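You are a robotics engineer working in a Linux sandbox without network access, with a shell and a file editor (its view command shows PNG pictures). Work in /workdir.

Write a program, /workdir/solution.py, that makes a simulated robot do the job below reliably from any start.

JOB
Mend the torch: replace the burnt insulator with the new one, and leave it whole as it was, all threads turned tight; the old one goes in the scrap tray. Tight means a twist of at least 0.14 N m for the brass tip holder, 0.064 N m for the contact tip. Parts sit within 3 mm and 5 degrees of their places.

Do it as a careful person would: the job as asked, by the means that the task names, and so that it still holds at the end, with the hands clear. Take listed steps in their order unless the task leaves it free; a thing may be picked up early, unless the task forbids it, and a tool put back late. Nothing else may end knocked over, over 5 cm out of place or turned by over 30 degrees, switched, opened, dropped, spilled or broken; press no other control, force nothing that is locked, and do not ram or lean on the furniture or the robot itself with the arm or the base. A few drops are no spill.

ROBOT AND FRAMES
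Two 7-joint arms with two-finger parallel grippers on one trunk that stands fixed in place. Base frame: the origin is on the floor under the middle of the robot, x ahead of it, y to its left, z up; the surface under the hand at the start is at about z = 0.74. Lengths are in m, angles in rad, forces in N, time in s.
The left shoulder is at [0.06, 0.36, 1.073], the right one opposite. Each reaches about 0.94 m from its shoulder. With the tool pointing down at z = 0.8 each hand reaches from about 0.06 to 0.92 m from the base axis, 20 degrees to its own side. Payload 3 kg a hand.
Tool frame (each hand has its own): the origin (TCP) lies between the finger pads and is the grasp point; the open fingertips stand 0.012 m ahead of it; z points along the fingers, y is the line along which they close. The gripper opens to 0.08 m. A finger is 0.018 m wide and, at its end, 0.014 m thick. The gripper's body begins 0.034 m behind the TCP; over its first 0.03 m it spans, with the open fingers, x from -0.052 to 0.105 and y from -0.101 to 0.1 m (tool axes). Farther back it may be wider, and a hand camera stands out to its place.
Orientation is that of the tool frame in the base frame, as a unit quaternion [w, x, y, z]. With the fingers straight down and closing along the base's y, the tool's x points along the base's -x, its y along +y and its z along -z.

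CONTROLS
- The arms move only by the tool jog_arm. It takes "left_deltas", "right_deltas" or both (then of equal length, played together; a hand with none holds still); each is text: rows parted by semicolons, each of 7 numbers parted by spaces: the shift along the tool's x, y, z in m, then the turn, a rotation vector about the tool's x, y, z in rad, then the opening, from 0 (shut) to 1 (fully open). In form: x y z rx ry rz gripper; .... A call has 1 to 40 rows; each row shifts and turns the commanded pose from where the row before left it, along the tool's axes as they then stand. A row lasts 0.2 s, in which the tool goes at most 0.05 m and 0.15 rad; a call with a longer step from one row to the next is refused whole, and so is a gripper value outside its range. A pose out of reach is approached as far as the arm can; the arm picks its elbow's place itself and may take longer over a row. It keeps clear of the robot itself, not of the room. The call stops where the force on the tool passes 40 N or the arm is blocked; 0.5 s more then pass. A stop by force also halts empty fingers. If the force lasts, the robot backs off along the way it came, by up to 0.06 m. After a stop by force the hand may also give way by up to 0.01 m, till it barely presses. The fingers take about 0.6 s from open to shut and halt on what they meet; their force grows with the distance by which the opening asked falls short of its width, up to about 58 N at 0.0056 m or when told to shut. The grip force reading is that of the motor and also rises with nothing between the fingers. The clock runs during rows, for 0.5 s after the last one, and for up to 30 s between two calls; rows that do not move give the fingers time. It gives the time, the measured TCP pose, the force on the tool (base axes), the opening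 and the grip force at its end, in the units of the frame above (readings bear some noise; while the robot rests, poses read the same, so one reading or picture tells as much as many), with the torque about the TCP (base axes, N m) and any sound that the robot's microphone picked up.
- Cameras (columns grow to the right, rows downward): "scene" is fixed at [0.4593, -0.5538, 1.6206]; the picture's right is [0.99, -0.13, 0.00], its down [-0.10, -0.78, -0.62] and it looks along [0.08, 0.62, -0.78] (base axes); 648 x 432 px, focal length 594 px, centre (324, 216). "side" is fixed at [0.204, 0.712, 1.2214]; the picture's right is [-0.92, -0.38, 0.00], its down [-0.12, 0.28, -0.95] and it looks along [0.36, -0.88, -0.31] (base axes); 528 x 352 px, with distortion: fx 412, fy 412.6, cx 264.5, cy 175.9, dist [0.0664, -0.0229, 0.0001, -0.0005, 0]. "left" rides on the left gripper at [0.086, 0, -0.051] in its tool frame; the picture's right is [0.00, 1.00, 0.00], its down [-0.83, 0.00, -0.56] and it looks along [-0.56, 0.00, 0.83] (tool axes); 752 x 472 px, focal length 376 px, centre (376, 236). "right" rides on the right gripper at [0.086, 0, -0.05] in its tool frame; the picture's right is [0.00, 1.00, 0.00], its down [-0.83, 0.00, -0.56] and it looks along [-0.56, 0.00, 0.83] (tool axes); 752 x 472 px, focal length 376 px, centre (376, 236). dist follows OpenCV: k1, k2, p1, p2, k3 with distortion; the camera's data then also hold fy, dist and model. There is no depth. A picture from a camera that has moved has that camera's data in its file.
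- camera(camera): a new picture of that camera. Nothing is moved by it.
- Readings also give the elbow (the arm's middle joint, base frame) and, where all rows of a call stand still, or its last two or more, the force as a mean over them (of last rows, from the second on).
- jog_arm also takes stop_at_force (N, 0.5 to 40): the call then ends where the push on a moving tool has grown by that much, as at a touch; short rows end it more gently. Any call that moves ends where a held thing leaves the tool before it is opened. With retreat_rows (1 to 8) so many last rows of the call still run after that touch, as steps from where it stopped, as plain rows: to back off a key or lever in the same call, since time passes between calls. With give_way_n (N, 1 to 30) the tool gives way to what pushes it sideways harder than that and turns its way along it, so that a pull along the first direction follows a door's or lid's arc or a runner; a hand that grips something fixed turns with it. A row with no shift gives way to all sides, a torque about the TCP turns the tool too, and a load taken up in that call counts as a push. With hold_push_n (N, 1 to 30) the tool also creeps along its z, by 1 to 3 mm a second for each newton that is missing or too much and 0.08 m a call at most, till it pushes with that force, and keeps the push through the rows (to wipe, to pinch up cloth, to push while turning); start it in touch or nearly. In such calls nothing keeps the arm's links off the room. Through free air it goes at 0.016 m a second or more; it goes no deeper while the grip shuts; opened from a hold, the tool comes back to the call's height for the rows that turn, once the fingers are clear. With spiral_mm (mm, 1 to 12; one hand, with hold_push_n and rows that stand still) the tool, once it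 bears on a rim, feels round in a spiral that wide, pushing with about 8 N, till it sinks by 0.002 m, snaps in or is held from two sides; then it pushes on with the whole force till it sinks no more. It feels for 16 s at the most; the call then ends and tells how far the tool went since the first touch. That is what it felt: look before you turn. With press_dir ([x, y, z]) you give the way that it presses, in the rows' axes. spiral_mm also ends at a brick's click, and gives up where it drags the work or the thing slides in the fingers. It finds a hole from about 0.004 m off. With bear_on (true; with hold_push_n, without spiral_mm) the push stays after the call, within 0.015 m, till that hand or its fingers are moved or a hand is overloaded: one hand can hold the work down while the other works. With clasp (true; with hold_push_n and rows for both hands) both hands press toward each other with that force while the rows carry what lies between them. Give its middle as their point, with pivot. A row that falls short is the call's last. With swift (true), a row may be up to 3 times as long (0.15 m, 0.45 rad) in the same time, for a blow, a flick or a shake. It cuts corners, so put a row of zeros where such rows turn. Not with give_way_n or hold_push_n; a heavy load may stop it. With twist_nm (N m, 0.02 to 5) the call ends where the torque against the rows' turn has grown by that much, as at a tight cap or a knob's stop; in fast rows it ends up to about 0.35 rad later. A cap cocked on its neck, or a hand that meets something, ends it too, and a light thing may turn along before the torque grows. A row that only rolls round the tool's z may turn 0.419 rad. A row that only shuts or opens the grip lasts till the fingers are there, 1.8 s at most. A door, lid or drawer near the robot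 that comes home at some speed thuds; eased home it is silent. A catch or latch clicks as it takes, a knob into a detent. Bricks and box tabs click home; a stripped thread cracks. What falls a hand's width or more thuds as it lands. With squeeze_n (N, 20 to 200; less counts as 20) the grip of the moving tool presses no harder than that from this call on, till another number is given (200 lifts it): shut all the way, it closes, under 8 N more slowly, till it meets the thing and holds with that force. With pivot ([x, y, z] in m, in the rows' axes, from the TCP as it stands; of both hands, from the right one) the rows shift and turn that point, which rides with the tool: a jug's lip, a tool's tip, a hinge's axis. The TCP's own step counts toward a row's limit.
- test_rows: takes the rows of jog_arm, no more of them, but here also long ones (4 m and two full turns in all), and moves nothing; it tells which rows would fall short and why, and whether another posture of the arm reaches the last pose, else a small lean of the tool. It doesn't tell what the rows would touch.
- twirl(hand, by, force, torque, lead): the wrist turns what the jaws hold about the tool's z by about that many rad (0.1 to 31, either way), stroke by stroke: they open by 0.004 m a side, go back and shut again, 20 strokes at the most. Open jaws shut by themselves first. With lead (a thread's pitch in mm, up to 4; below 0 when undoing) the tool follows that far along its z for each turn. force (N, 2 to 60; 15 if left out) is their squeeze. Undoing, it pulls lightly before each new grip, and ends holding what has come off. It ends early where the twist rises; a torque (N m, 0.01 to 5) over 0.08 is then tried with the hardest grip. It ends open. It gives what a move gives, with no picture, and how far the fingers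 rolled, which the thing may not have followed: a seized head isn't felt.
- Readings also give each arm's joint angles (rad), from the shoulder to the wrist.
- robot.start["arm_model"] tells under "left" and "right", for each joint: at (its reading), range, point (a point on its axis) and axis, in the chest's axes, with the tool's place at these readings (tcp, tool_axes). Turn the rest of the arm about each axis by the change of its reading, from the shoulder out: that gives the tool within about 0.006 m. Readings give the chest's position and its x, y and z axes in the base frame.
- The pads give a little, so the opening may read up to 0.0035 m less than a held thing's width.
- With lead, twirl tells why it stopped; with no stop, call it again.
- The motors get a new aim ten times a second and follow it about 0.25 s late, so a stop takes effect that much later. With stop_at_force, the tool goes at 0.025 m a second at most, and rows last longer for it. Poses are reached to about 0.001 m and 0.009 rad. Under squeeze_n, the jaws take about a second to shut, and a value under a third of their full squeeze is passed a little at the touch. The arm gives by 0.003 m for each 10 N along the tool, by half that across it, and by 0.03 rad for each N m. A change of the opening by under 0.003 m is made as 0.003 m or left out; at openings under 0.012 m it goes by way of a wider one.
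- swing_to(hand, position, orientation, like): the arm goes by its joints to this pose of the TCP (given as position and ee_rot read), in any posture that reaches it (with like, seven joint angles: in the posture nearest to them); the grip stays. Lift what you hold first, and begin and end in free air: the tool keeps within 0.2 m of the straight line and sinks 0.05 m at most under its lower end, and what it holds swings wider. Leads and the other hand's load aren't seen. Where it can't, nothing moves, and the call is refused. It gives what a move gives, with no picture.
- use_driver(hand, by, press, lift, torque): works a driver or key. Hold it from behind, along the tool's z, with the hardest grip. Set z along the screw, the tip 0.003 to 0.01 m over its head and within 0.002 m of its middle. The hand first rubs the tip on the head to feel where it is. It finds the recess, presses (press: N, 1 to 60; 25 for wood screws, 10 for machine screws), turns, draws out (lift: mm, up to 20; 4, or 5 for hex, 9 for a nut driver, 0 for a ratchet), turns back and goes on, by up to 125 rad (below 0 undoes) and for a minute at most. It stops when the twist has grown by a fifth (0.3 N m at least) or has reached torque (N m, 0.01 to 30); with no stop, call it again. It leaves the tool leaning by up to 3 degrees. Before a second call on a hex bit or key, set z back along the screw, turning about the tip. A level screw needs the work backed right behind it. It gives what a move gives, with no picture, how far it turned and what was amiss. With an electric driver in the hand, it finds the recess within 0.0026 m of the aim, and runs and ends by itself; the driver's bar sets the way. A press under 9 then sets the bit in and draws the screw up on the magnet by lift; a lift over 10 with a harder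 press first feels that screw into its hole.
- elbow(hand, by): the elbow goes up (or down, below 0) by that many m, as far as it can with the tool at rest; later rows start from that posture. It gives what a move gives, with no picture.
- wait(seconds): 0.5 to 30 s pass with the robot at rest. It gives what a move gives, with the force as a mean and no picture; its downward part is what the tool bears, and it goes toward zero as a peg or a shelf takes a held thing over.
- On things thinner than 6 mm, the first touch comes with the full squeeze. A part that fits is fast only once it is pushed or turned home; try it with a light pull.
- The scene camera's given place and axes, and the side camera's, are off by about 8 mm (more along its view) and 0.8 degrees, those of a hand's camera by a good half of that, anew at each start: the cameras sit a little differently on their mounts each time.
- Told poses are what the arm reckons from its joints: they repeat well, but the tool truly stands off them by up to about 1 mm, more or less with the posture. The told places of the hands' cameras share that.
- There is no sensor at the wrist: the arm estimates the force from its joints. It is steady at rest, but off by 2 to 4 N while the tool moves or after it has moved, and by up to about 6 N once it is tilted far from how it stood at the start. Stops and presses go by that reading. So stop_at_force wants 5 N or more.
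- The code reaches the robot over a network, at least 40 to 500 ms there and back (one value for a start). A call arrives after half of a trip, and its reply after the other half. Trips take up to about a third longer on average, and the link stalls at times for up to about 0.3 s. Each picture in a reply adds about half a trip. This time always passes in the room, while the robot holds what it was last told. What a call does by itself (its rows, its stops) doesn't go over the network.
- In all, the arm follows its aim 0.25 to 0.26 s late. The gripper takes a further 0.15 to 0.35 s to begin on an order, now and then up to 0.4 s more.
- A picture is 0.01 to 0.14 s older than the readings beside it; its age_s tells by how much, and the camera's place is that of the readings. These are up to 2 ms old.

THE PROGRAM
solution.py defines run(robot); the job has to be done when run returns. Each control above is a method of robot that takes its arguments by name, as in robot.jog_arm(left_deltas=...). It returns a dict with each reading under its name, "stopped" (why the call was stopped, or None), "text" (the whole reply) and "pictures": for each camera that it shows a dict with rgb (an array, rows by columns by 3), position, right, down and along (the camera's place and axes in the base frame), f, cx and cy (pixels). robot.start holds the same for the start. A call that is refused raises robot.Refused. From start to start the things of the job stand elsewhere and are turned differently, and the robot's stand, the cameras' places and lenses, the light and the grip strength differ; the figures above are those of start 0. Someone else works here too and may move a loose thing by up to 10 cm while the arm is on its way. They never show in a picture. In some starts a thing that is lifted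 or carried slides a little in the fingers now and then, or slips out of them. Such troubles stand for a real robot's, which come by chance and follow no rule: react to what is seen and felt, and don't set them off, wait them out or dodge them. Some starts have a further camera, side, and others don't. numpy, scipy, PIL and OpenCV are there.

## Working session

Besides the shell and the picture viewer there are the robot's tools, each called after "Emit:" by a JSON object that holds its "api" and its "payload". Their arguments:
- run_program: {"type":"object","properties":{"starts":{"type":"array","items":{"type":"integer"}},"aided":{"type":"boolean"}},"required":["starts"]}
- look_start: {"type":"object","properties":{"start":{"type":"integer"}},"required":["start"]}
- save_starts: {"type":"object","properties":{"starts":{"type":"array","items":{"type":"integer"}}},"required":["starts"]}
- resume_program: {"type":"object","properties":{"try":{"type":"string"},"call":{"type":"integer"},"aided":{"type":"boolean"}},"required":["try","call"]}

Start 0 reads:
time: 0.0
left_position: [0.5129, 0.197, 1.1781]
left_ee_rot: [0.0, 0.0, 1.0, 0.0]
left_wrist_force: [0.0, 0.0, 0.0]
left_moment: [0.0, 0.0, 0.0]
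left_finger_gap: 0.08
left_grip_force: 0.1
left_joint angles: [0.168, -0.255, 0.161, 2.07, 0.042, 1.325, 0.311]
left_elbow: [0.0572, 0.3471, 1.3988]
right_position: [0.4579, -0.2378, 1.1683]
right_ee_rot: [-0.001, 0.0, 1.0, 0.0]
right_wrist_force: [0.0, 0.0, 0.0]
right_moment: [0.0, 0.0, 0.0]
right_finger_gap: 0.08
right_grip_force: 0.0
right_joint angles: [0.15, -0.456, 0.124, 2.279, 0.056, 1.318, 0.246]
right_elbow: [-0.0059, -0.36, 1.393]
chest position: [0.0, -0.0, 1.0726]
chest axes: [[1.0, 0.0004, 0.0], [-0.0004, 1.0, 0.0], [0.0, 0.0, 1.0]]
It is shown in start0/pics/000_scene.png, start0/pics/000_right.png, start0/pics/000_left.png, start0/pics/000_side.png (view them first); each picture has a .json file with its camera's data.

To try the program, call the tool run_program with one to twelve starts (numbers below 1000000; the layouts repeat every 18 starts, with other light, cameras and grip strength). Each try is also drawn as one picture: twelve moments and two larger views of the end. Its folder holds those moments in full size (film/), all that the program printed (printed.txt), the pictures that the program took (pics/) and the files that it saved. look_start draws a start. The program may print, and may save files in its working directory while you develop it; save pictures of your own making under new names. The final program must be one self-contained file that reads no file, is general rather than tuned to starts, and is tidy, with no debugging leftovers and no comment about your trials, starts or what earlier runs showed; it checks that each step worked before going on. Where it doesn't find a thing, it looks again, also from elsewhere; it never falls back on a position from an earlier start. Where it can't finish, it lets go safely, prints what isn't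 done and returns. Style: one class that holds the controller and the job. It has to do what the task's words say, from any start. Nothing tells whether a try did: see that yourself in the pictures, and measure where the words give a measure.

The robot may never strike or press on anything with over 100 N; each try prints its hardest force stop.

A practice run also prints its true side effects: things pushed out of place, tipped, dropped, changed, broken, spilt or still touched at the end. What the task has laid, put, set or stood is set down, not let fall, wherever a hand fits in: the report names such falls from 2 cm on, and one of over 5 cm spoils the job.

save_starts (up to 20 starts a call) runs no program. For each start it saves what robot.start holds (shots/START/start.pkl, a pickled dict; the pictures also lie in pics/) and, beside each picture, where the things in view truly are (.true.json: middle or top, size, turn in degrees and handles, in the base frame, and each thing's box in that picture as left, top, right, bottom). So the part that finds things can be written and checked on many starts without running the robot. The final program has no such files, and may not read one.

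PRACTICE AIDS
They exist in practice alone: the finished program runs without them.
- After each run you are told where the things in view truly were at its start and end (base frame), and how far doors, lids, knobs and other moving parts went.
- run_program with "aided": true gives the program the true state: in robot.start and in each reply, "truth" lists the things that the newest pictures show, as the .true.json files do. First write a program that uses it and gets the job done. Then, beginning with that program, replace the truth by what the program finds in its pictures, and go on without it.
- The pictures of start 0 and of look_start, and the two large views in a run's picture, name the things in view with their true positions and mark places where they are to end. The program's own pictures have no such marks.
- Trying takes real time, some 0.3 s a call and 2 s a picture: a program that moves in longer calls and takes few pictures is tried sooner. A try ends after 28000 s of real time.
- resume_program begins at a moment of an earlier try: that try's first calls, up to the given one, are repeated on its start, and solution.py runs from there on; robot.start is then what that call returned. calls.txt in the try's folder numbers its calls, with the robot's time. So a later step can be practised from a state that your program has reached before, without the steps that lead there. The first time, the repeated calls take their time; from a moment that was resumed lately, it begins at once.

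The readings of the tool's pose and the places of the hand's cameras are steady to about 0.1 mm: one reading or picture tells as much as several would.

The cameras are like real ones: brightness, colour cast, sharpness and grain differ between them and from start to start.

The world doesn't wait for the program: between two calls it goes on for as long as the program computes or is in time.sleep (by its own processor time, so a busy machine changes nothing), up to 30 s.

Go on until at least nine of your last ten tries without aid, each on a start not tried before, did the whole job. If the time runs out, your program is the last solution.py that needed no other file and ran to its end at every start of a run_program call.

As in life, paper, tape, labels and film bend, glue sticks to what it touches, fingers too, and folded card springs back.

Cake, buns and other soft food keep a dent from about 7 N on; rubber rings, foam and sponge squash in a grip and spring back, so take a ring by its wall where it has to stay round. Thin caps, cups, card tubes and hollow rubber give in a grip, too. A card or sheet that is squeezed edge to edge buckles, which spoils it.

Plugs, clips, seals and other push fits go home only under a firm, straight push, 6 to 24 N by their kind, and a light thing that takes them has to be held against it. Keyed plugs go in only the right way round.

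```bash
cd /workdir; ls -laR . | head -60; nproc; free -g; python3 -V; pip list 2>/dev/null | head -50
```

```text
.:
total 16
drwxr-xr-x  4 agent agent 4096 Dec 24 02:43 .
drwxr-xr-x 22 root  root  4096 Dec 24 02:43 ..
drwxr-xr-x  2 agent agent 4096 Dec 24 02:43 pics
drwxr-xr-x  3 agent agent 4096 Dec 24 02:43 start0

./pics:
total 8
drwxr-xr-x 2 agent agent 4096 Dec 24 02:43 .
drwxr-xr-x 4 agent agent 4096 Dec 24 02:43 ..

./start0:
total 12
drwxr-xr-x 3 agent agent 4096 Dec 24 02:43 .
drwxr-xr-x 4 agent agent 4096 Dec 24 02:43 ..
drwxr-xr-x 2 agent agent 4096 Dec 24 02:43 pics

./start0/pics:
total 1432
drwxr-xr-x 2 agent agent   4096 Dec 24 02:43 .
drwxr-xr-x 3 agent agent   4096 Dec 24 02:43 ..
-rw-r--r-- 1 agent agent    196 Jan  1  1970 000_left.json
-rw-r--r-- 1 agent agent 422309 Jan  1  1970 000_left.png
-rw-r--r-- 1 agent agent    195 Jan  1  1970 000_right.json
-rw-r--r-- 1 agent agent 376742 Jan  1  1970 000_right.png
-rw-r--r-- 1 agent agent    199 Jan  1  1970 000_scene.json
-rw-r--r-- 1 agent agent 410936 Jan  1  1970 000_scene.png
-rw-r--r-- 1 agent agent    275 Jan  1  1970 000_side.json
-rw-r--r-- 1 agent agent 223114 Jan  1  1970 000_side.png
2
               total        used        free      shared  buff/cache   available
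Mem:               3           0           3           0           0           3
Swap:              0           0           0
Python 3.13.15
```

View /workdir/start0/pics/000_scene.png

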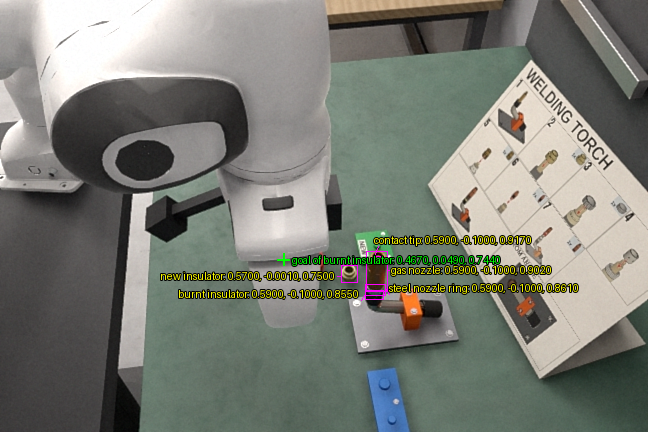

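View /workdir/start0/pics/000_right.png

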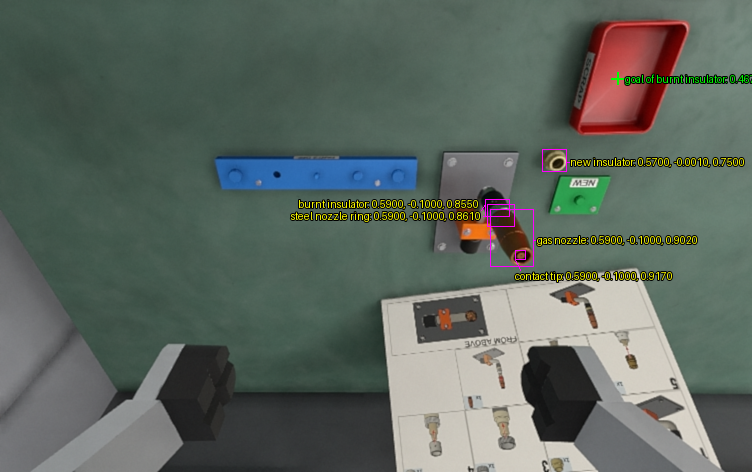

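View /workdir/start0/pics/000_left.png

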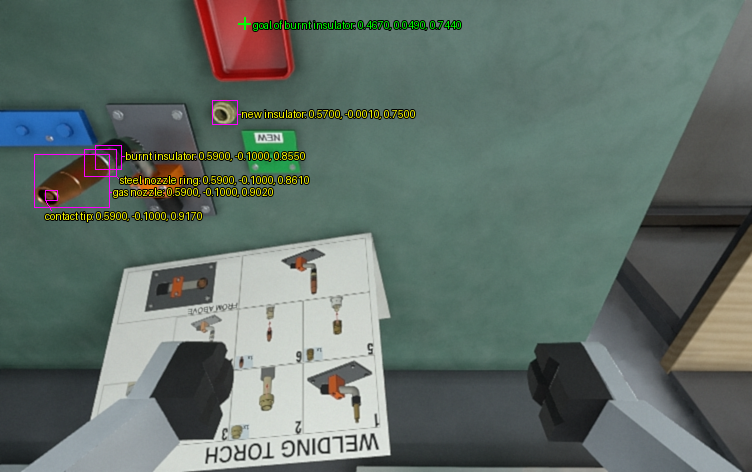

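View /workdir/start0/pics/000_side.png

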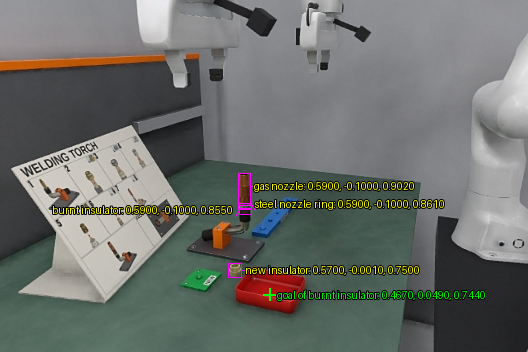

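Emit:
{"api": "save_starts", "payload": {"starts": [0,1,2,3,4,5,6,7,8,9,10,11,12,13,14,15,16,17]}}

```text
shots/0: start.pkl, pics/000_scene.true.json, pics/000_right.true.json, pics/000_left.true.json, pics/000_side.true.json
shots/1: start.pkl, pics/000_scene.true.json, pics/000_right.true.json, pics/000_left.true.json, pics/000_side.true.json
shots/2: start.pkl, pics/000_scene.true.json, pics/000_right.true.json, pics/000_left.true.json, pics/000_side.true.json
shots/3: start.pkl, pics/000_scene.true.json, pics/000_right.true.json, pics/000_left.true.json, pics/000_side.true.json
shots/4: start.pkl, pics/000_scene.true.json, pics/000_right.true.json, pics/000_left.true.json, pics/000_side.true.json
shots/5: start.pkl, pics/000_scene.true.json, pics/000_right.true.json, pics/000_left.true.json, pics/000_side.true.json
shots/6: start.pkl, pics/000_scene.true.json, pics/000_right.true.json, pics/000_left.true.json, pics/000_side.true.json
shots/7: start.pkl, pics/000_scene.true.json, pics/000_right.true.json, pics/000_left.true.json, pics/000_side.true.json
shots/8: start.pkl, pics/000_scene.true.json, pics/000_right.true.json, pics/000_left.true.json, pics/000_side.true.json
shots/9: start.pkl, pics/000_scene.true.json, pics/000_right.true.json, pics/000_left.true.json, pics/000_side.true.json
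shots/10: start.pkl, pics/000_scene.true.json, pics/000_right.true.json, pics/000_left.true.json, pics/000_side.true.json
shots/11: start.pkl, pics/000_scene.true.json, pics/000_right.true.json, pics/000_left.true.json, pics/000_side.true.json
shots/12: start.pkl, pics/000_scene.true.json, pics/000_right.true.json, pics/000_left.true.json, pics/000_side.true.json
shots/13: start.pkl, pics/000_scene.true.json, pics/000_right.true.json, pics/000_left.true.json, pics/000_side.true.json
shots/14: start.pkl, pics/000_scene.true.json, pics/000_right.true.json, pics/000_left.true.json, pics/000_side.true.json
shots/15: start.pkl, pics/000_scene.true.json, pics/000_right.true.json, pics/000_left.true.json, pics/000_side.true.json
shots/16: start.pkl, pics/000_scene.true.json, pics/000_right.true.json, pics/000_left.true.json, pics/000_side.true.json
shots/17: start.pkl, pics/000_scene.true.json, pics/000_right.true.json, pics/000_left.true.json, pics/000_side.true.json
```

```bash
cd /workdir; cat start0/pics/*.json; python3 -c "
import numpy, scipy, PIL, cv2; print(numpy.__version__, scipy.__version__, PIL.__version__, cv2.__version__)
try:
    import matplotlib; print(matplotlib.__version__)
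except Exception as e: print(e)"
```

```text
{"position": [0.4274, 0.1964, 1.2295], "right": [0.0002, 1.0, -0.0007], "down": [0.8275, 0.0002, 0.5616], "along": [0.5616, -0.0007, -0.8275], "f": 375.8, "cx": 376.0, "cy": 236.0, "age_s": 0.041}{"position": [0.3714, -0.238, 1.2201], "right": [-0.0001, 1.0, -0.0007], "down": [0.8278, 0.0005, 0.561], "along": [0.561, -0.0006, -0.8278], "f": 375.8, "cx": 376.0, "cy": 236.0, "age_s": 0.035}{"position": [0.4593, -0.5538, 1.6206], "right": [0.9913, -0.1313, 0.0], "down": [-0.1028, -0.7761, -0.6221], "along": [0.0817, 0.6167, -0.7829], "f": 593.5, "cx": 324.0, "cy": 216.0, "age_s": 0.043}{"position": [0.204, 0.712, 1.2214], "right": [-0.9249, -0.3803, 0.0], "down": [-0.1167, 0.2838, -0.9517], "along": [0.362, -0.8802, -0.3069], "f": 412.0, "cx": 264.5, "cy": 175.9, "fy": 412.6, "dist": [0.0664, -0.0229, 0.0001, -0.0005, 0], "model": "radial", "age_s": 0.068}2.3.5 1.16.1 12.3.0 4.12.0
No module named 'matplotlib'
```

```bash
cd /workdir; ls shots/0/pics; for f in shots/0/pics/*true.json; do echo $f; cat $f; echo; done; python3 -c "
import pickle
d=pickle.load(open('shots/0/start.pkl','rb'))
for k,v in d.items():
    if k!='pictures': print(k, v)
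print({k:{a:(b if a!='rgb' else b.shape) for a,b in v.items()} for k,v in d['pictures'].items()})
"
```

```text
000_left.json
000_left.png
000_left.true.json
000_right.json
000_right.png
000_right.true.json
000_scene.json
000_scene.png
000_scene.true.json
000_side.json
000_side.png
000_side.true.json
shots/0/pics/000_left.true.json
{"time_s": 0.0, "things": [{"name": "new insulator", "centre": [0.57, -0.001, 0.75], "size": [0.027, 0.027, 0.02], "yaw": 67.0, "tilt": 0, "foot_top_z": [0.74, 0.76], "box": [212, 100, 237, 124]}, {"name": "steel nozzle ring", "centre": [0.59, -0.1, 0.861], "size": [0.028, 0.028, 0.011], "yaw": -90.0, "tilt": 0, "foot_top_z": [0.856, 0.867], "box": [84, 149, 116, 176]}, {"name": "contact tip", "centre": [0.59, -0.1, 0.917], "size": [0.012, 0.012, 0.034], "yaw": -90.0, "tilt": 0, "foot_top_z": [0.9, 0.934], "box": [45, 190, 57, 200]}, {"name": "gas nozzle", "centre": [0.59, -0.1, 0.902], "size": [0.027, 0.027, 0.069], "yaw": -90.0, "tilt": 0, "foot_top_z": [0.867, 0.936], "box": [34, 154, 109, 207]}, {"name": "burnt insulator", "centre": [0.59, -0.1, 0.855], "size": [0.027, 0.027, 0.02], "yaw": -90.0, "tilt": 0, "foot_top_z": [0.845, 0.865], "box": [95, 145, 121, 169]}, {"name": "torch scrap", "top": [0.467, 0.049, 0.744], "size": [0.114, 0.084], "yaw": 2.0}]}
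shots/0/pics/000_right.true.json
{"time_s": 0.0, "things": [{"name": "new insulator", "centre": [0.57, -0.001, 0.75], "size": [0.027, 0.027, 0.02], "yaw": 67.0, "tilt": 0, "foot_top_z": [0.74, 0.76], "box": [542, 149, 566, 171]}, {"name": "steel nozzle ring", "centre": [0.59, -0.1, 0.861], "size": [0.028, 0.028, 0.011], "yaw": -90.0, "tilt": 0, "foot_top_z": [0.856, 0.867], "box": [487, 204, 514, 226]}, {"name": "contact tip", "centre": [0.59, -0.1, 0.917], "size": [0.012, 0.012, 0.034], "yaw": -90.0, "tilt": 0, "foot_top_z": [0.9, 0.934], "box": [515, 250, 525, 259]}, {"name": "gas nozzle", "centre": [0.59, -0.1, 0.902], "size": [0.027, 0.027, 0.069], "yaw": -90.0, "tilt": 0, "foot_top_z": [0.867, 0.936], "box": [490, 209, 533, 266]}, {"name": "burnt insulator", "centre": [0.59, -0.1, 0.855], "size": [0.027, 0.027, 0.02], "yaw": -90.0, "tilt": 0, "foot_top_z": [0.845, 0.865], "box": [485, 199, 509, 216]}, {"name": "torch scrap", "top": [0.467, 0.049, 0.744], "size": [0.114, 0.084], "yaw": 2.0}]}
shots/0/pics/000_scene.true.json
{"time_s": 0.0, "things": [{"name": "new insulator", "centre": [0.57, -0.001, 0.75], "size": [0.027, 0.027, 0.02], "yaw": 67.0, "tilt": 0, "foot_top_z": [0.74, 0.76], "box": [341, 265, 357, 282]}, {"name": "steel nozzle ring", "centre": [0.59, -0.1, 0.861], "size": [0.028, 0.028, 0.011], "yaw": -90.0, "tilt": 0, "foot_top_z": [0.856, 0.867], "box": [365, 284, 385, 295]}, {"name": "contact tip", "centre": [0.59, -0.1, 0.917], "size": [0.012, 0.012, 0.034], "yaw": -90.0, "tilt": 0, "foot_top_z": [0.9, 0.934], "box": [374, 256, 382, 262]}, {"name": "gas nozzle", "centre": [0.59, -0.1, 0.902], "size": [0.027, 0.027, 0.069], "yaw": -90.0, "tilt": 0, "foot_top_z": [0.867, 0.936], "box": [366, 251, 387, 291]}, {"name": "burnt insulator", "centre": [0.59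, -0.1, 0.855], "size": [0.027, 0.027, 0.02], "yaw": -90.0, "tilt": 0, "foot_top_z": [0.845, 0.865], "box": [365, 290, 383, 299]}, {"name": "torch scrap", "top": [0.467, 0.049, 0.744], "size": [0.114, 0.084], "yaw": 2.0}]}
shots/0/pics/000_side.true.json
{"time_s": 0.0, "things": [{"name": "new insulator", "centre": [0.57, -0.001, 0.75], "size": [0.027, 0.027, 0.02], "yaw": 67.0, "tilt": 0, "foot_top_z": [0.74, 0.76], "box": [228, 263, 241, 277]}, {"name": "steel nozzle ring", "centre": [0.59, -0.1, 0.861], "size": [0.028, 0.028, 0.011], "yaw": -90.0, "tilt": 0, "foot_top_z": [0.856, 0.867], "box": [238, 203, 251, 209]}, {"name": "contact tip", "centre": [0.59, -0.1, 0.917], "size": [0.012, 0.012, 0.034], "yaw": -90.0, "tilt": 0, "foot_top_z": [0.9, 0.934]}, {"name": "gas nozzle", "centre": [0.59, -0.1, 0.902], "size": [0.027, 0.027, 0.069], "yaw": -90.0, "tilt": 0, "foot_top_z": [0.867, 0.936], "box": [238, 173, 250, 205]}, {"name": "burnt insulator", "centre": [0.59, -0.1, 0.855], "size": [0.027, 0.027, 0.02], "yaw": -90.0, "tilt": 0, "foot_top_z": [0.845, 0.865], "box": [239, 208, 251, 214]}, {"name": "torch scrap", "top": [0.467, 0.049, 0.744], "size": [0.114, 0.084], "yaw": 2.0}]}
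stopped None
text time: 0.0
left_position: [0.5129, 0.197, 1.1781]
left_ee_rot: [0.0, 0.0, 1.0, 0.0]
left_wrist_force: [0.0, 0.0, 0.0]
left_moment: [0.0, 0.0, 0.0]
left_finger_gap: 0.08
left_grip_force: 0.1
left_joint angles: [0.168, -0.255, 0.161, 2.07, 0.042, 1.325, 0.311]
left_elbow: [0.0572, 0.3471, 1.3988]
right_position: [0.4579, -0.2378, 1.1683]
right_ee_rot: [-0.001, 0.0, 1.0, 0.0]
right_wrist_force: [0.0, 0.0, 0.0]
right_moment: [0.0, 0.0, 0.0]
right_finger_gap: 0.08
right_grip_force: 0.0
right_joint angles: [0.15, -0.456, 0.124, 2.279, 0.056, 1.318, 0.246]
right_elbow: [-0.0059, -0.36, 1.393]
chest position: [0.0, -0.0, 1.0726]
chest axes: [[1.0, 0.0004, 0.0], [-0.0004, 1.0, 0.0], [0.0, 0.0, 1.0]]
time 0.0
left_position [0.5129, 0.197, 1.1781]
left_ee_rot [0.0, 0.0, 1.0, 0.0]
left_wrist_force [0.0, 0.0, 0.0]
left_moment [0.0, 0.0, 0.0]
left_finger_gap 0.08
left_grip_force 0.1
left_joint angles [0.168, -0.255, 0.161, 2.07, 0.042, 1.325, 0.311]
left_elbow [0.0572, 0.3471, 1.3988]
right_position [0.4579, -0.2378, 1.1683]
right_ee_rot [-0.001, 0.0, 1.0, 0.0]
right_wrist_force [0.0, 0.0, 0.0]
right_moment [0.0, 0.0, 0.0]
right_finger_gap 0.08
right_grip_force 0.0
right_joint angles [0.15, -0.456, 0.124, 2.279, 0.056, 1.318, 0.246]
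right_elbow [-0.0059, -0.36, 1.393]
chest position [0.0, -0.0, 1.0726]
chest axes [[1.0, 0.0004, 0.0], [-0.0004, 1.0, 0.0], [0.0, 0.0, 1.0]]
arm_model {'left': {'at': [0.16668, -0.25499, 0.15987, 2.07014, 0.04171, 1.32418, 0.31154], 'range': [[-2.86234, 2.86234], [-1.72788, 1.72788], [-2.86234, 2.86234], [0.10472, 3.03687], [-2.86234, 2.86234], [-0.57596, 3.12414], [-3.64774, 2.07694]], 'point': [[0.06, 0.36, 0.0], [0.06, 0.36, 0.0], [-0.0186, 0.3732, 0.3058], [0.0569, 0.3472, 0.3263], [0.4295, 0.2237, 0.3123], [0.4295, 0.2237, 0.3123], [0.5132, 0.1967, 0.2053]], 'axis': [[0.0, 0.0, -1.0], [0.1659, 0.9861, 0.0], [0.2488, -0.0419, -0.9676], [0.3158, 0.948, 0.0402], [-0.923, 0.2971, 0.2447], [0.3064, 0.9519, -0.0002], [0.0006, 0.0, 1.0]], 'slides': [False, False, False, False, False, False, False], 'tcp': [0.5131, 0.1967, 0.1053], 'tool_axes': [[-1.0, -0.0001, 0.0006], [-0.0001, 1.0, 0.0], [-0.0006, 0.0, -1.0]]}, 'right': {'at': [0.15027, -0.45623, 0.12339, 2.27975, 0.0562, 1.31703, 0.24679], 'range': [[-2.86234, 2.86234], [-1.72788, 1.72788], [-2.86234, 2.86234], [0.10472, 3.03687], [-2.86234, 2.86234], [-0.57596, 3.12414], [-3.64774, 2.07694]], 'point': [[0.06, -0.36, 0.0], [0.06, -0.36, 0.0], [-0.0777, -0.3809, 0.2837], [-0.0065, -0.3598, 0.3197], [0.3728, -0.2594, 0.3025], [0.3728, -0.2594, 0.3025], [0.4579, -0.2379, 0.1953]], 'axis': [[0.0, 0.0, 1.0], [-0.1497, 0.9887, 0.0], [-0.4357, -0.066, 0.8977], [-0.2579, 0.9646, -0.0543], [0.9382, 0.2366, -0.2526], [-0.2445, 0.9696, 0.0002], [-0.0016, -0.0002, -1.0]], 'slides': [False, False, False, False, False, False, False], 'tcp': [0.4578, -0.2379, 0.0953], 'tool_axes': [[-1.0, -0.0002, 0.0016], [-0.0002, 1.0, -0.0002], [-0.0016, -0.0002, -1.0]]}}
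{'scene': {'position': array([ 0.4593, -0.5538,  1.6206]), 'right': array([ 0.9913, -0.1313,  0.    ]), 'down': array([-0.1028, -0.7761, -0.6221]), 'along': array([ 0.0817,  0.6167, -0.7829]), 'f': 593.5, 'cx': 324.0, 'cy': 216.0, 'age_s': 0.043, 'rgb': (432, 648, 3)}, 'right': {'position': array([ 0.3714, -0.238 ,  1.2201]), 'right': array([-1.e-04,  1.e+00, -7.e-04]), 'down': array([8.278e-01, 5.000e-04, 5.610e-01]), 'along': array([ 5.610e-01, -6.000e-04, -8.278e-01]), 'f': 375.8, 'cx': 376.0, 'cy': 236.0, 'age_s': 0.035, 'rgb': (472, 752, 3)}, 'left': {'position': array([0.4274, 0.1964, 1.2295]), 'right': array([ 2.e-04,  1.e+00, -7.e-04]), 'down': array([8.275e-01, 2.000e-04, 5.616e-01]), 'along': array([ 5.616e-01, -7.000e-04, -8.275e-01]), 'f': 375.8, 'cx': 376.0, 'cy': 236.0, 'age_s': 0.041, 'rgb': (472, 752, 3)}, 'side': {'position': array([0.204 , 0.712 , 1.2214]), 'right': array([-0.9249, -0.3803,  0.    ]), 'down': array([-0.1167,  0.2838, -0.9517]), 'along': array([ 0.362 , -0.8802, -0.3069]), 'f': 412.0, 'cx': 264.5, 'cy': 175.9, 'fy': 412.6, 'dist': array([ 0.0664, -0.0229,  0.0001, -0.0005,  0.    ]), 'model': 'radial', 'age_s': 0.068, 'rgb': (352, 528, 3)}}
```

```bash
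cd /workdir; mkdir -p tmp; cat > montage.py <<'E'
import sys
from PIL import Image, ImageDraw
def montage(files,out,cols=3,scale=1.0,labels=None):
    ims=[Image.open(f).convert('RGB') if isinstance(f,str) else f for f in files]
    ims=[i.resize((int(i.width*scale),int(i.height*scale)),Image.LANCZOS) for i in ims]
    w=max(i.width for i in ims);h=max(i.height for i in ims)
    rows=(len(ims)+cols-1)//cols
    M=Image.new('RGB',(w*cols,h*rows))
    for k,i in enumerate(ims):
        M.paste(i,((k%cols)*w,(k//cols)*h))
        ImageDraw.Draw(M).text(((k%cols)*w+3,(k//cols)*h+3),str(labels[k] if labels else (files[k] if isinstance(files[k],str) else k))[-40:],fill=(255,255,0))
    M.save(out)
if __name__=='__main__':
    montage(sys.argv[4:],sys.argv[1],int(sys.argv[2]),float(sys.argv[3]))
E
python3 montage.py tmp/r1.png 3 0.8 shots/{0,1,2,3,4,5,6,7,8}/pics/000_right.png;python3 montage.py tmp/r2.png 3 0.8 shots/{9,10,11,12,13,14,15,16,17}/pics/000_right.png
```

```text
(no output)
```

View /workdir/tmp/r1.png

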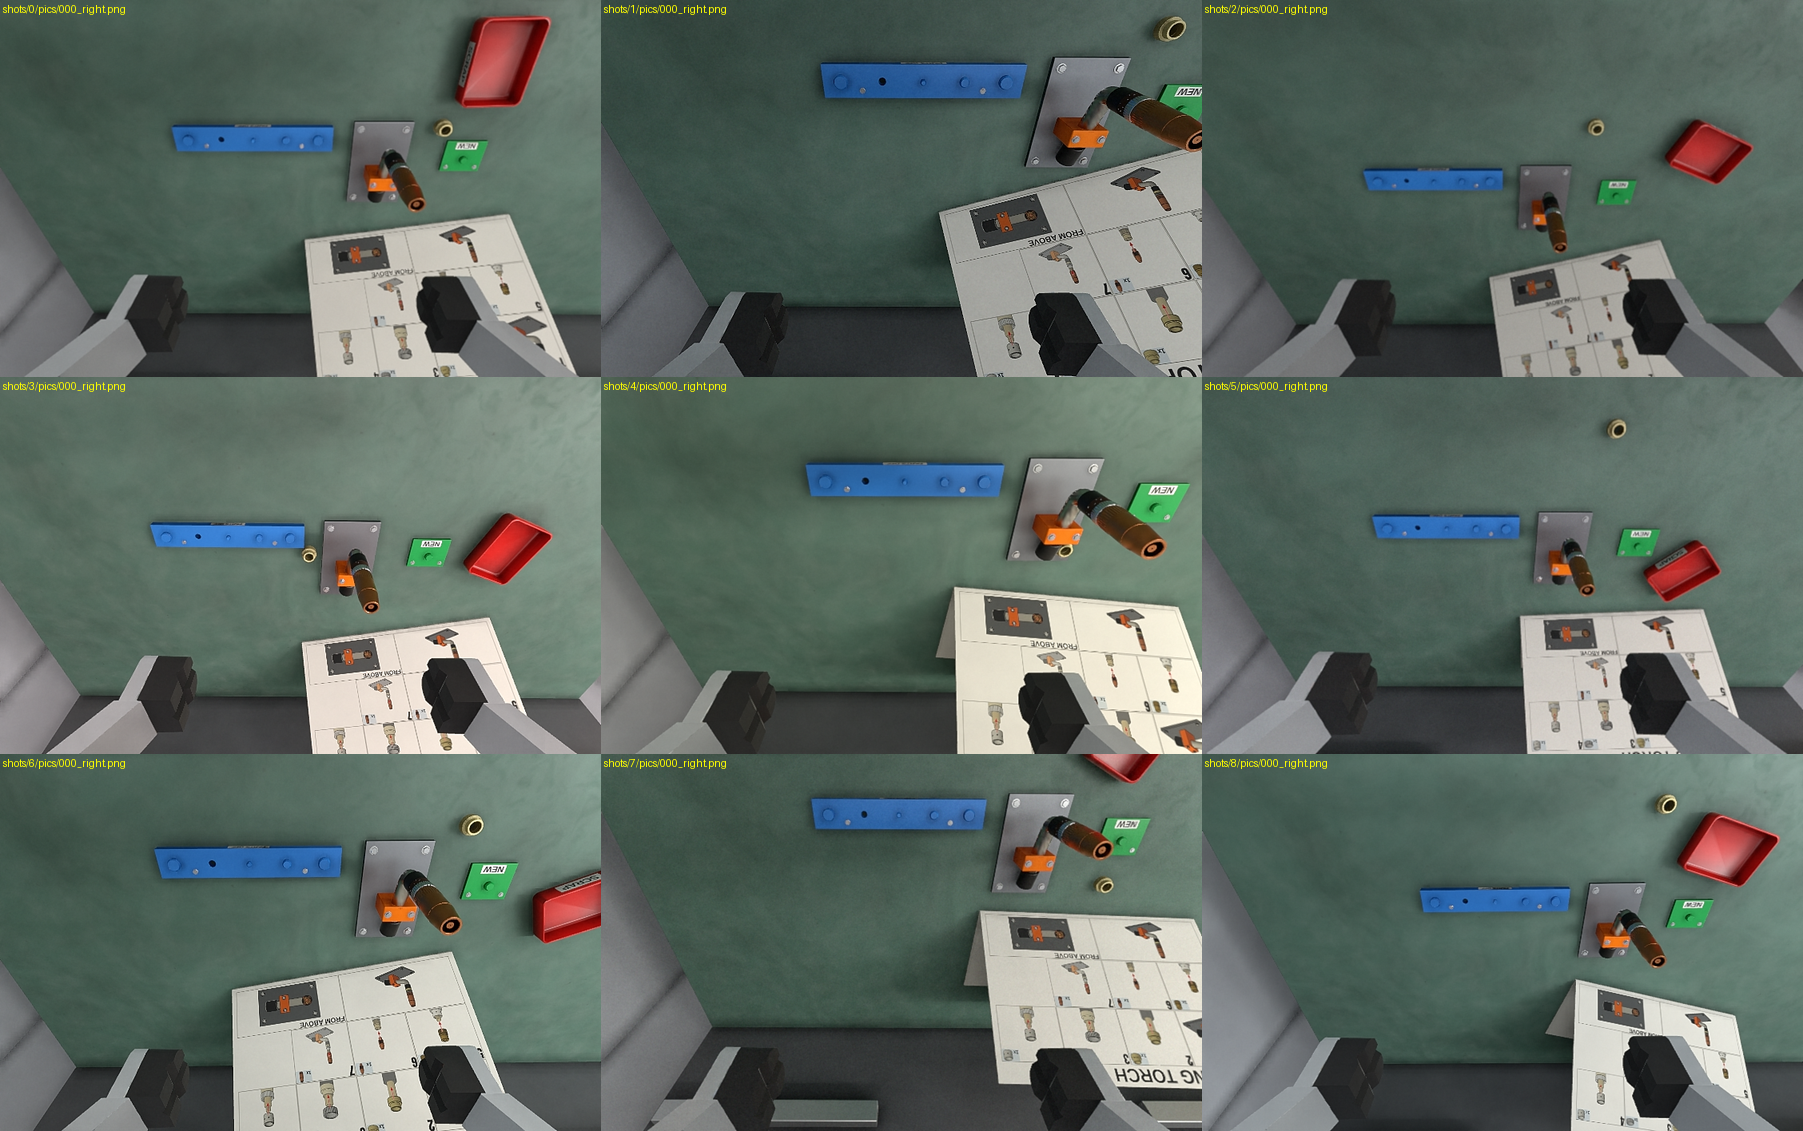

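View /workdir/tmp/r2.png

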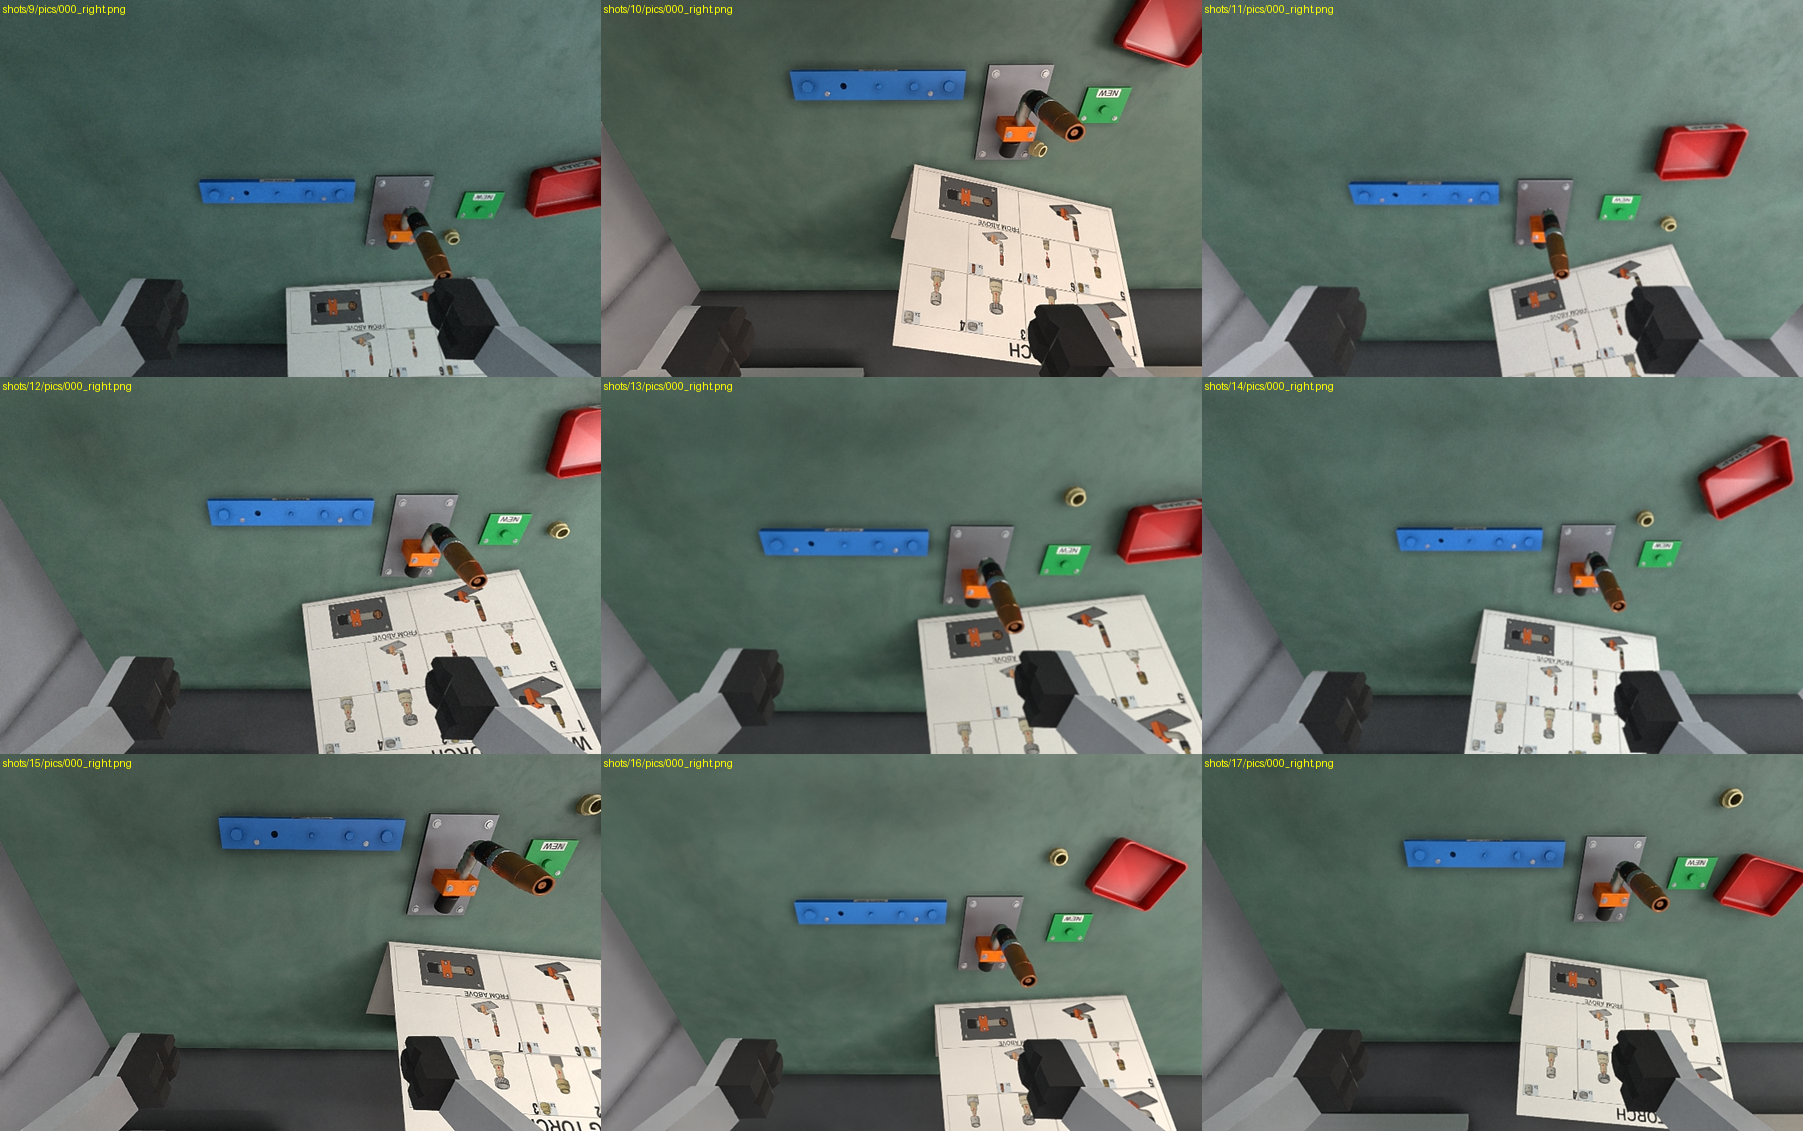

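```bash
cd /workdir; python3 -c "
import json,glob,pickle
for s in range(18):
    T={}
    for f in glob.glob(f'shots/{s}/pics/*true.json'):
        for t in json.load(open(f))['things']: T[t['name']]=t
    d=pickle.load(open(f'shots/{s}/start.pkl','rb'))
    print(s,d['left_position'],d['right_position'],d['chest position'],d['chest axes'][0])
    for n,t in sorted(T.items()): print('    ',n,t.get('centre',t.get('top')),t['size'],t['yaw'],t.get('tilt'),t.get('foot_top_z'))
"
```

```text
0 [0.5129, 0.197, 1.1781] [0.4579, -0.2378, 1.1683] [0.0, -0.0, 1.0726] [1.0, 0.0004, 0.0]
     burnt insulator [0.59, -0.1, 0.855] [0.027, 0.027, 0.02] -90.0 0 [0.845, 0.865]
     contact tip [0.59, -0.1, 0.917] [0.012, 0.012, 0.034] -90.0 0 [0.9, 0.934]
     gas nozzle [0.59, -0.1, 0.902] [0.027, 0.027, 0.069] -90.0 0 [0.867, 0.936]
     new insulator [0.57, -0.001, 0.75] [0.027, 0.027, 0.02] 67.0 0 [0.74, 0.76]
     steel nozzle ring [0.59, -0.1, 0.861] [0.028, 0.028, 0.011] -90.0 0 [0.856, 0.867]
     torch scrap [0.467, 0.049, 0.744] [0.114, 0.084] 2.0 None None
1 [0.4979, 0.2189, 1.2141] [0.5682, -0.3457, 1.1195] [-0.0001, -0.0, 1.0729] [1.0, 0.0004, 0.0]
     burnt insulator [0.59, -0.1, 0.855] [0.027, 0.027, 0.02] -90.0 0 [0.845, 0.865]
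     contact tip [0.59, -0.1, 0.917] [0.012, 0.012, 0.034] -90.0 0 [0.9, 0.934]
     gas nozzle [0.59, -0.1, 0.902] [0.027, 0.027, 0.069] -90.0 0 [0.867, 0.936]
     new insulator [0.527, -0.018, 0.75] [0.027, 0.027, 0.02] -104.0 0 [0.74, 0.76]
     steel nozzle ring [0.59, -0.1, 0.861] [0.028, 0.028, 0.011] -90.0 0 [0.856, 0.867]
     torch scrap [0.526, 0.153, 0.744] [0.114, 0.084] -80.0 None None
2 [0.5475, 0.2065, 1.171] [0.5047, -0.2338, 1.1991] [0.0, -0.0001, 1.073] [1.0, 0.0004, 0.0]
     burnt insulator [0.74, -0.15, 0.855] [0.027, 0.027, 0.02] -90.0 0 [0.845, 0.865]
     contact tip [0.74, -0.15, 0.917] [0.012, 0.012, 0.034] -90.0 0 [0.9, 0.934]
     gas nozzle [0.74, -0.15, 0.902] [0.027, 0.027, 0.069] -90.0 0 [0.867, 0.936]
     new insulator [0.629, -0.068, 0.75] [0.027, 0.027, 0.02] -157.0 0 [0.74, 0.76]
     scrap tray [0.677, 0.144, 0.755] [0.12, 0.09, 0.03] -112.0 0 [0.74, 0.77]
     steel nozzle ring [0.74, -0.15, 0.861] [0.028, 0.028, 0.011] -90.0 0 [0.856, 0.867]
     torch scrap [0.677, 0.144, 0.744] [0.114, 0.084] -112.0 None None
3 [0.3331, 0.0437, 1.1619] [0.4642, -0.2403, 1.1714] [-0.0001, -0.0001, 1.073] [1.0, 0.0, 0.0]
     burnt insulator [0.64, -0.15, 0.855] [0.027, 0.027, 0.02] -90.0 0 [0.845, 0.865]
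     contact tip [0.64, -0.15, 0.917] [0.012, 0.012, 0.034] -90.0 0 [0.9, 0.934]
     gas nozzle [0.64, -0.15, 0.902] [0.027, 0.027, 0.069] -90.0 0 [0.867, 0.936]
     new insulator [0.677, -0.225, 0.75] [0.027, 0.027, 0.02] -141.0 0 [0.74, 0.76]
     steel nozzle ring [0.64, -0.15, 0.861] [0.028, 0.028, 0.011] -90.0 0 [0.856, 0.867]
     torch scrap [0.661, 0.133, 0.744] [0.114, 0.084] 159.0 None None
4 [0.5153, 0.1353, 1.221] [0.5379, -0.4235, 1.1194] [0.0001, -0.0, 1.0731] [1.0, 0.0004, 0.0]
     burnt insulator [0.59, -0.2, 0.855] [0.027, 0.027, 0.02] -90.0 0 [0.845, 0.865]
     contact tip [0.59, -0.2, 0.917] [0.012, 0.012, 0.034] -90.0 0 [0.9, 0.934]
     gas nozzle [0.59, -0.2, 0.902] [0.027, 0.027, 0.069] -90.0 0 [0.867, 0.936]
     new insulator [0.694, -0.171, 0.758] [0.027, 0.027, 0.02] -163.0 0 [0.748, 0.768]
     steel nozzle ring [0.59, -0.2, 0.861] [0.028, 0.028, 0.011] -90.0 0 [0.856, 0.867]
     torch scrap [0.524, 0.083, 0.744] [0.114, 0.084] -100.0 None None
5 [0.3337, 0.031, 1.1457] [0.4092, -0.3195, 1.2063] [-0.0001, 0.0001, 1.0731] [1.0, 0.0, 0.0]
     burnt insulator [0.59, -0.2, 0.855] [0.027, 0.027, 0.02] -90.0 0 [0.845, 0.865]
     contact tip [0.59, -0.2, 0.917] [0.012, 0.012, 0.034] -90.0 0 [0.9, 0.934]
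     gas nozzle [0.59, -0.2, 0.902] [0.027, 0.027, 0.069] -90.0 0 [0.867, 0.936]
     new insulator [0.417, -0.139, 0.75] [0.027, 0.027, 0.02] 39.0 0 [0.74, 0.76]
     steel nozzle ring [0.59, -0.2, 0.861] [0.028, 0.028, 0.011] -90.0 0 [0.856, 0.867]
     torch scrap [0.687, 0.05, 0.744] [0.114, 0.084] -47.0 None None
6 [0.6622, 0.1314, 1.1744] [0.5783, -0.3465, 1.1358] [0.0, -0.0002, 1.073] [1.0, 0.0, 0.0]
     burnt insulator [0.64, -0.2, 0.855] [0.027, 0.027, 0.02] -90.0 0 [0.845, 0.865]
     contact tip [0.64, -0.2, 0.917] [0.012, 0.012, 0.034] -90.0 0 [0.9, 0.934]
     gas nozzle [0.64, -0.2, 0.902] [0.027, 0.027, 0.069] -90.0 0 [0.867, 0.936]
     new insulator [0.589, -0.106, 0.75] [0.027, 0.027, 0.02] 4.0 0 [0.74, 0.76]
     scrap tray [0.714, 0.102, 0.755] [0.12, 0.09, 0.03] -66.0 0 [0.74, 0.77]
     steel nozzle ring [0.64, -0.2, 0.861] [0.028, 0.028, 0.011] -90.0 0 [0.856, 0.867]
     torch scrap [0.714, 0.102, 0.744] [0.114, 0.084] -66.0 None None
7 [0.583, 0.188, 1.2016] [0.5772, -0.3636, 1.2116] [0.0002, -0.0001, 1.0732] [1.0, 0.0, 0.0]
     burnt insulator [0.59, -0.15, 0.855] [0.027, 0.027, 0.02] -90.0 0 [0.845, 0.865]
     contact tip [0.59, -0.15, 0.917] [0.012, 0.012, 0.034] -90.0 0 [0.9, 0.934]
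     gas nozzle [0.59, -0.15, 0.902] [0.027, 0.027, 0.069] -90.0 0 [0.867, 0.936]
     new insulator [0.708, 0.0, 0.75] [0.027, 0.027, 0.02] -71.0 0 [0.74, 0.76]
     steel nozzle ring [0.59, -0.15, 0.861] [0.028, 0.028, 0.011] -90.0 0 [0.856, 0.867]
     torch scrap [0.473, -0.043, 0.744] [0.114, 0.084] 155.0 None None
8 [0.5779, 0.0972, 1.1362] [0.4759, -0.3543, 1.2005] [-0.0, -0.0, 1.0728] [1.0, 0.0004, 0.0]
     burnt insulator [0.64, -0.15, 0.855] [0.027, 0.027, 0.02] -90.0 0 [0.845, 0.865]
     contact tip [0.64, -0.15, 0.917] [0.012, 0.012, 0.034] -90.0 0 [0.9, 0.934]
     gas nozzle [0.64, -0.15, 0.902] [0.027, 0.027, 0.069] -90.0 0 [0.867, 0.936]
     new insulator [0.48, -0.103, 0.75] [0.027, 0.027, 0.02] -26.0 0 [0.74, 0.76]
     scrap tray [0.551, 0.011, 0.755] [0.12, 0.09, 0.03] -107.0 0 [0.74, 0.77]
     steel nozzle ring [0.64, -0.15, 0.861] [0.028, 0.028, 0.011] -90.0 0 [0.856, 0.867]
     torch scrap [0.551, 0.011, 0.744] [0.114, 0.084] -107.0 None None
9 [0.5822, 0.2303, 1.1651] [0.4697, -0.3251, 1.1356] [-0.0001, 0.0002, 1.0731] [1.0, 0.0, 0.0]
     burnt insulator [0.69, -0.15, 0.855] [0.027, 0.027, 0.02] -90.0 0 [0.845, 0.865]
     contact tip [0.69, -0.15, 0.917] [0.012, 0.012, 0.034] -90.0 0 [0.9, 0.934]
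     gas nozzle [0.69, -0.15, 0.902] [0.027, 0.027, 0.069] -90.0 0 [0.867, 0.936]
     new insulator [0.798, -0.033, 0.75] [0.027, 0.027, 0.02] 134.0 0 [0.74, 0.76]
     scrap tray [0.678, 0.132, 0.755] [0.12, 0.09, 0.03] -76.0 0 [0.74, 0.77]
     steel nozzle ring [0.69, -0.15, 0.861] [0.028, 0.028, 0.011] -90.0 0 [0.856, 0.867]
     torch scrap [0.678, 0.132, 0.744] [0.114, 0.084] -76.0 None None
10 [0.532, 0.1237, 1.1219] [0.5869, -0.3389, 1.1943] [-0.0, -0.0, 1.073] [1.0, 0.0, 0.0]
     burnt insulator [0.64, -0.15, 0.855] [0.027, 0.027, 0.02] -90.0 0 [0.845, 0.865]
     contact tip [0.64, -0.15, 0.917] [0.012, 0.012, 0.034] -90.0 0 [0.9, 0.934]
     gas nozzle [0.64, -0.15, 0.902] [0.027, 0.027, 0.069] -90.0 0 [0.867, 0.936]
     new insulator [0.75, -0.093, 0.755] [0.027, 0.027, 0.02] -74.0 31 [0.738, 0.772]
     scrap tray [0.554, 0.045, 0.755] [0.12, 0.09, 0.03] 75.0 0 [0.74, 0.77]
     steel nozzle ring [0.64, -0.15, 0.861] [0.028, 0.028, 0.011] -90.0 0 [0.856, 0.867]
     torch scrap [0.554, 0.045, 0.744] [0.114, 0.084] 75.0 None None
11 [0.6436, 0.1858, 1.1955] [0.495, -0.2861, 1.1607] [-0.0001, -0.0002, 1.0731] [1.0, 0.0, 0.0]
     burnt insulator [0.74, -0.2, 0.855] [0.027, 0.027, 0.02] -90.0 0 [0.845, 0.865]
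     contact tip [0.74, -0.2, 0.917] [0.012, 0.012, 0.034] -90.0 0 [0.9, 0.934]
     gas nozzle [0.74, -0.2, 0.902] [0.027, 0.027, 0.069] -90.0 0 [0.867, 0.936]
     new insulator [0.811, 0.055, 0.75] [0.027, 0.027, 0.02] -80.0 0 [0.74, 0.76]
     steel nozzle ring [0.74, -0.2, 0.861] [0.028, 0.028, 0.011] -90.0 0 [0.856, 0.867]
     torch scrap [0.648, 0.049, 0.744] [0.114, 0.084] -87.0 None None
12 [0.6082, 0.2418, 1.1852] [0.5577, -0.2532, 1.161] [-0.0002, -0.0001, 1.073] [1.0, 0.0, 0.0]
     burnt insulator [0.69, -0.05, 0.855] [0.027, 0.027, 0.02] -90.0 0 [0.845, 0.865]
     contact tip [0.69, -0.05, 0.917] [0.012, 0.012, 0.034] -90.0 0 [0.9, 0.934]
     gas nozzle [0.69, -0.05, 0.902] [0.027, 0.027, 0.069] -90.0 0 [0.867, 0.936]
     new insulator [0.723, 0.19, 0.75] [0.027, 0.027, 0.02] 145.0 0 [0.74, 0.76]
     scrap tray [0.574, 0.175, 0.755] [0.12, 0.09, 0.03] -81.0 0 [0.74, 0.77]
     steel nozzle ring [0.69, -0.05, 0.861] [0.028, 0.028, 0.011] -90.0 0 [0.856, 0.867]
     torch scrap [0.574, 0.175, 0.744] [0.114, 0.084] -81.0 None None
13 [0.5393, 0.2505, 1.1401] [0.4776, -0.2271, 1.121] [-0.0, 0.0, 1.0729] [1.0, 0.0004, 0.0]
     burnt insulator [0.64, -0.1, 0.855] [0.027, 0.027, 0.02] -90.0 0 [0.845, 0.865]
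     contact tip [0.64, -0.1, 0.917] [0.012, 0.012, 0.034] -90.0 0 [0.9, 0.934]
     gas nozzle [0.64, -0.1, 0.902] [0.027, 0.027, 0.069] -90.0 0 [0.867, 0.936]
     new insulator [0.56, 0.028, 0.75] [0.027, 0.027, 0.02] 100.0 0 [0.74, 0.76]
     scrap tray [0.613, 0.186, 0.755] [0.12, 0.09, 0.03] -82.0 0 [0.74, 0.77]
     steel nozzle ring [0.64, -0.1, 0.861] [0.028, 0.028, 0.011] -90.0 0 [0.856, 0.867]
     torch scrap [0.613, 0.186, 0.744] [0.114, 0.084] -82.0 None None
14 [0.5803, 0.1611, 1.1493] [0.4958, -0.3652, 1.1993] [-0.0, 0.0, 1.073] [1.0, 0.0004, 0.0]
     burnt insulator [0.69, -0.2, 0.855] [0.027, 0.027, 0.02] -90.0 0 [0.845, 0.865]
     contact tip [0.69, -0.2, 0.917] [0.012, 0.012, 0.034] -90.0 0 [0.9, 0.934]
     gas nozzle [0.69, -0.2, 0.902] [0.027, 0.027, 0.069] -90.0 0 [0.867, 0.936]
     new insulator [0.646, -0.101, 0.75] [0.027, 0.027, 0.02] -54.0 0 [0.74, 0.76]
     scrap tray [0.571, 0.04, 0.755] [0.12, 0.09, 0.03] -55.0 0 [0.74, 0.77]
     steel nozzle ring [0.69, -0.2, 0.861] [0.028, 0.028, 0.011] -90.0 0 [0.856, 0.867]
     torch scrap [0.571, 0.04, 0.744] [0.114, 0.084] -55.0 None None
15 [0.5384, 0.1299, 1.1261] [0.5652, -0.3893, 1.1539] [0.0001, -0.0001, 1.0729] [1.0, 0.0, 0.0]
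     burnt insulator [0.59, -0.15, 0.855] [0.027, 0.027, 0.02] -90.0 0 [0.845, 0.865]
     contact tip [0.59, -0.15, 0.917] [0.012, 0.012, 0.034] -90.0 0 [0.9, 0.934]
     gas nozzle [0.59, -0.15, 0.902] [0.027, 0.027, 0.069] -90.0 0 [0.867, 0.936]
     new insulator [0.545, 0.022, 0.75] [0.027, 0.027, 0.02] -72.0 0 [0.74, 0.76]
     scrap tray [0.531, 0.128, 0.755] [0.12, 0.09, 0.03] -79.0 0 [0.74, 0.77]
     steel nozzle ring [0.59, -0.15, 0.861] [0.028, 0.028, 0.011] -90.0 0 [0.856, 0.867]
     torch scrap [0.531, 0.128, 0.744] [0.114, 0.084] -79.0 None None
16 [0.6779, 0.1032, 1.1273] [0.4163, -0.3633, 1.1801] [0.0001, -0.0001, 1.0731] [1.0, 0.0004, 0.0]
     burnt insulator [0.59, -0.2, 0.855] [0.027, 0.027, 0.02] -90.0 0 [0.845, 0.865]
     contact tip [0.59, -0.2, 0.917] [0.012, 0.012, 0.034] -90.0 0 [0.9, 0.934]
     gas nozzle [0.59, -0.2, 0.902] [0.027, 0.027, 0.069] -90.0 0 [0.867, 0.936]
     leaflet [0.909, -0.074, 0.873] [0.42, 0.193, 0.265] -86.0 0 [0.74, 1.005]
     new insulator [0.488, -0.111, 0.75] [0.027, 0.027, 0.02] -156.0 0 [0.74, 0.76]
     scrap tray [0.517, 0.018, 0.755] [0.12, 0.09, 0.03] -109.0 0 [0.74, 0.77]
     steel nozzle ring [0.59, -0.2, 0.861] [0.028, 0.028, 0.011] -90.0 0 [0.856, 0.867]
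     torch scrap [0.517, 0.018, 0.744] [0.114, 0.084] -109.0 None None
17 [0.5076, 0.1936, 1.1401] [0.6054, -0.2451, 1.211] [0.0001, -0.0, 1.073] [1.0, 0.0004, 0.0]
     burnt insulator [0.69, -0.05, 0.855] [0.027, 0.027, 0.02] -90.0 0 [0.845, 0.865]
     contact tip [0.69, -0.05, 0.917] [0.012, 0.012, 0.034] -90.0 0 [0.9, 0.934]
     gas nozzle [0.69, -0.05, 0.902] [0.027, 0.027, 0.069] -90.0 0 [0.867, 0.936]
     new insulator [0.601, 0.115, 0.75] [0.027, 0.027, 0.02] 161.0 0 [0.74, 0.76]
     steel nozzle ring [0.69, -0.05, 0.861] [0.028, 0.028, 0.011] -90.0 0 [0.856, 0.867]
     torch scrap [0.743, 0.221, 0.744] [0.114, 0.084] 76.0 None None
```

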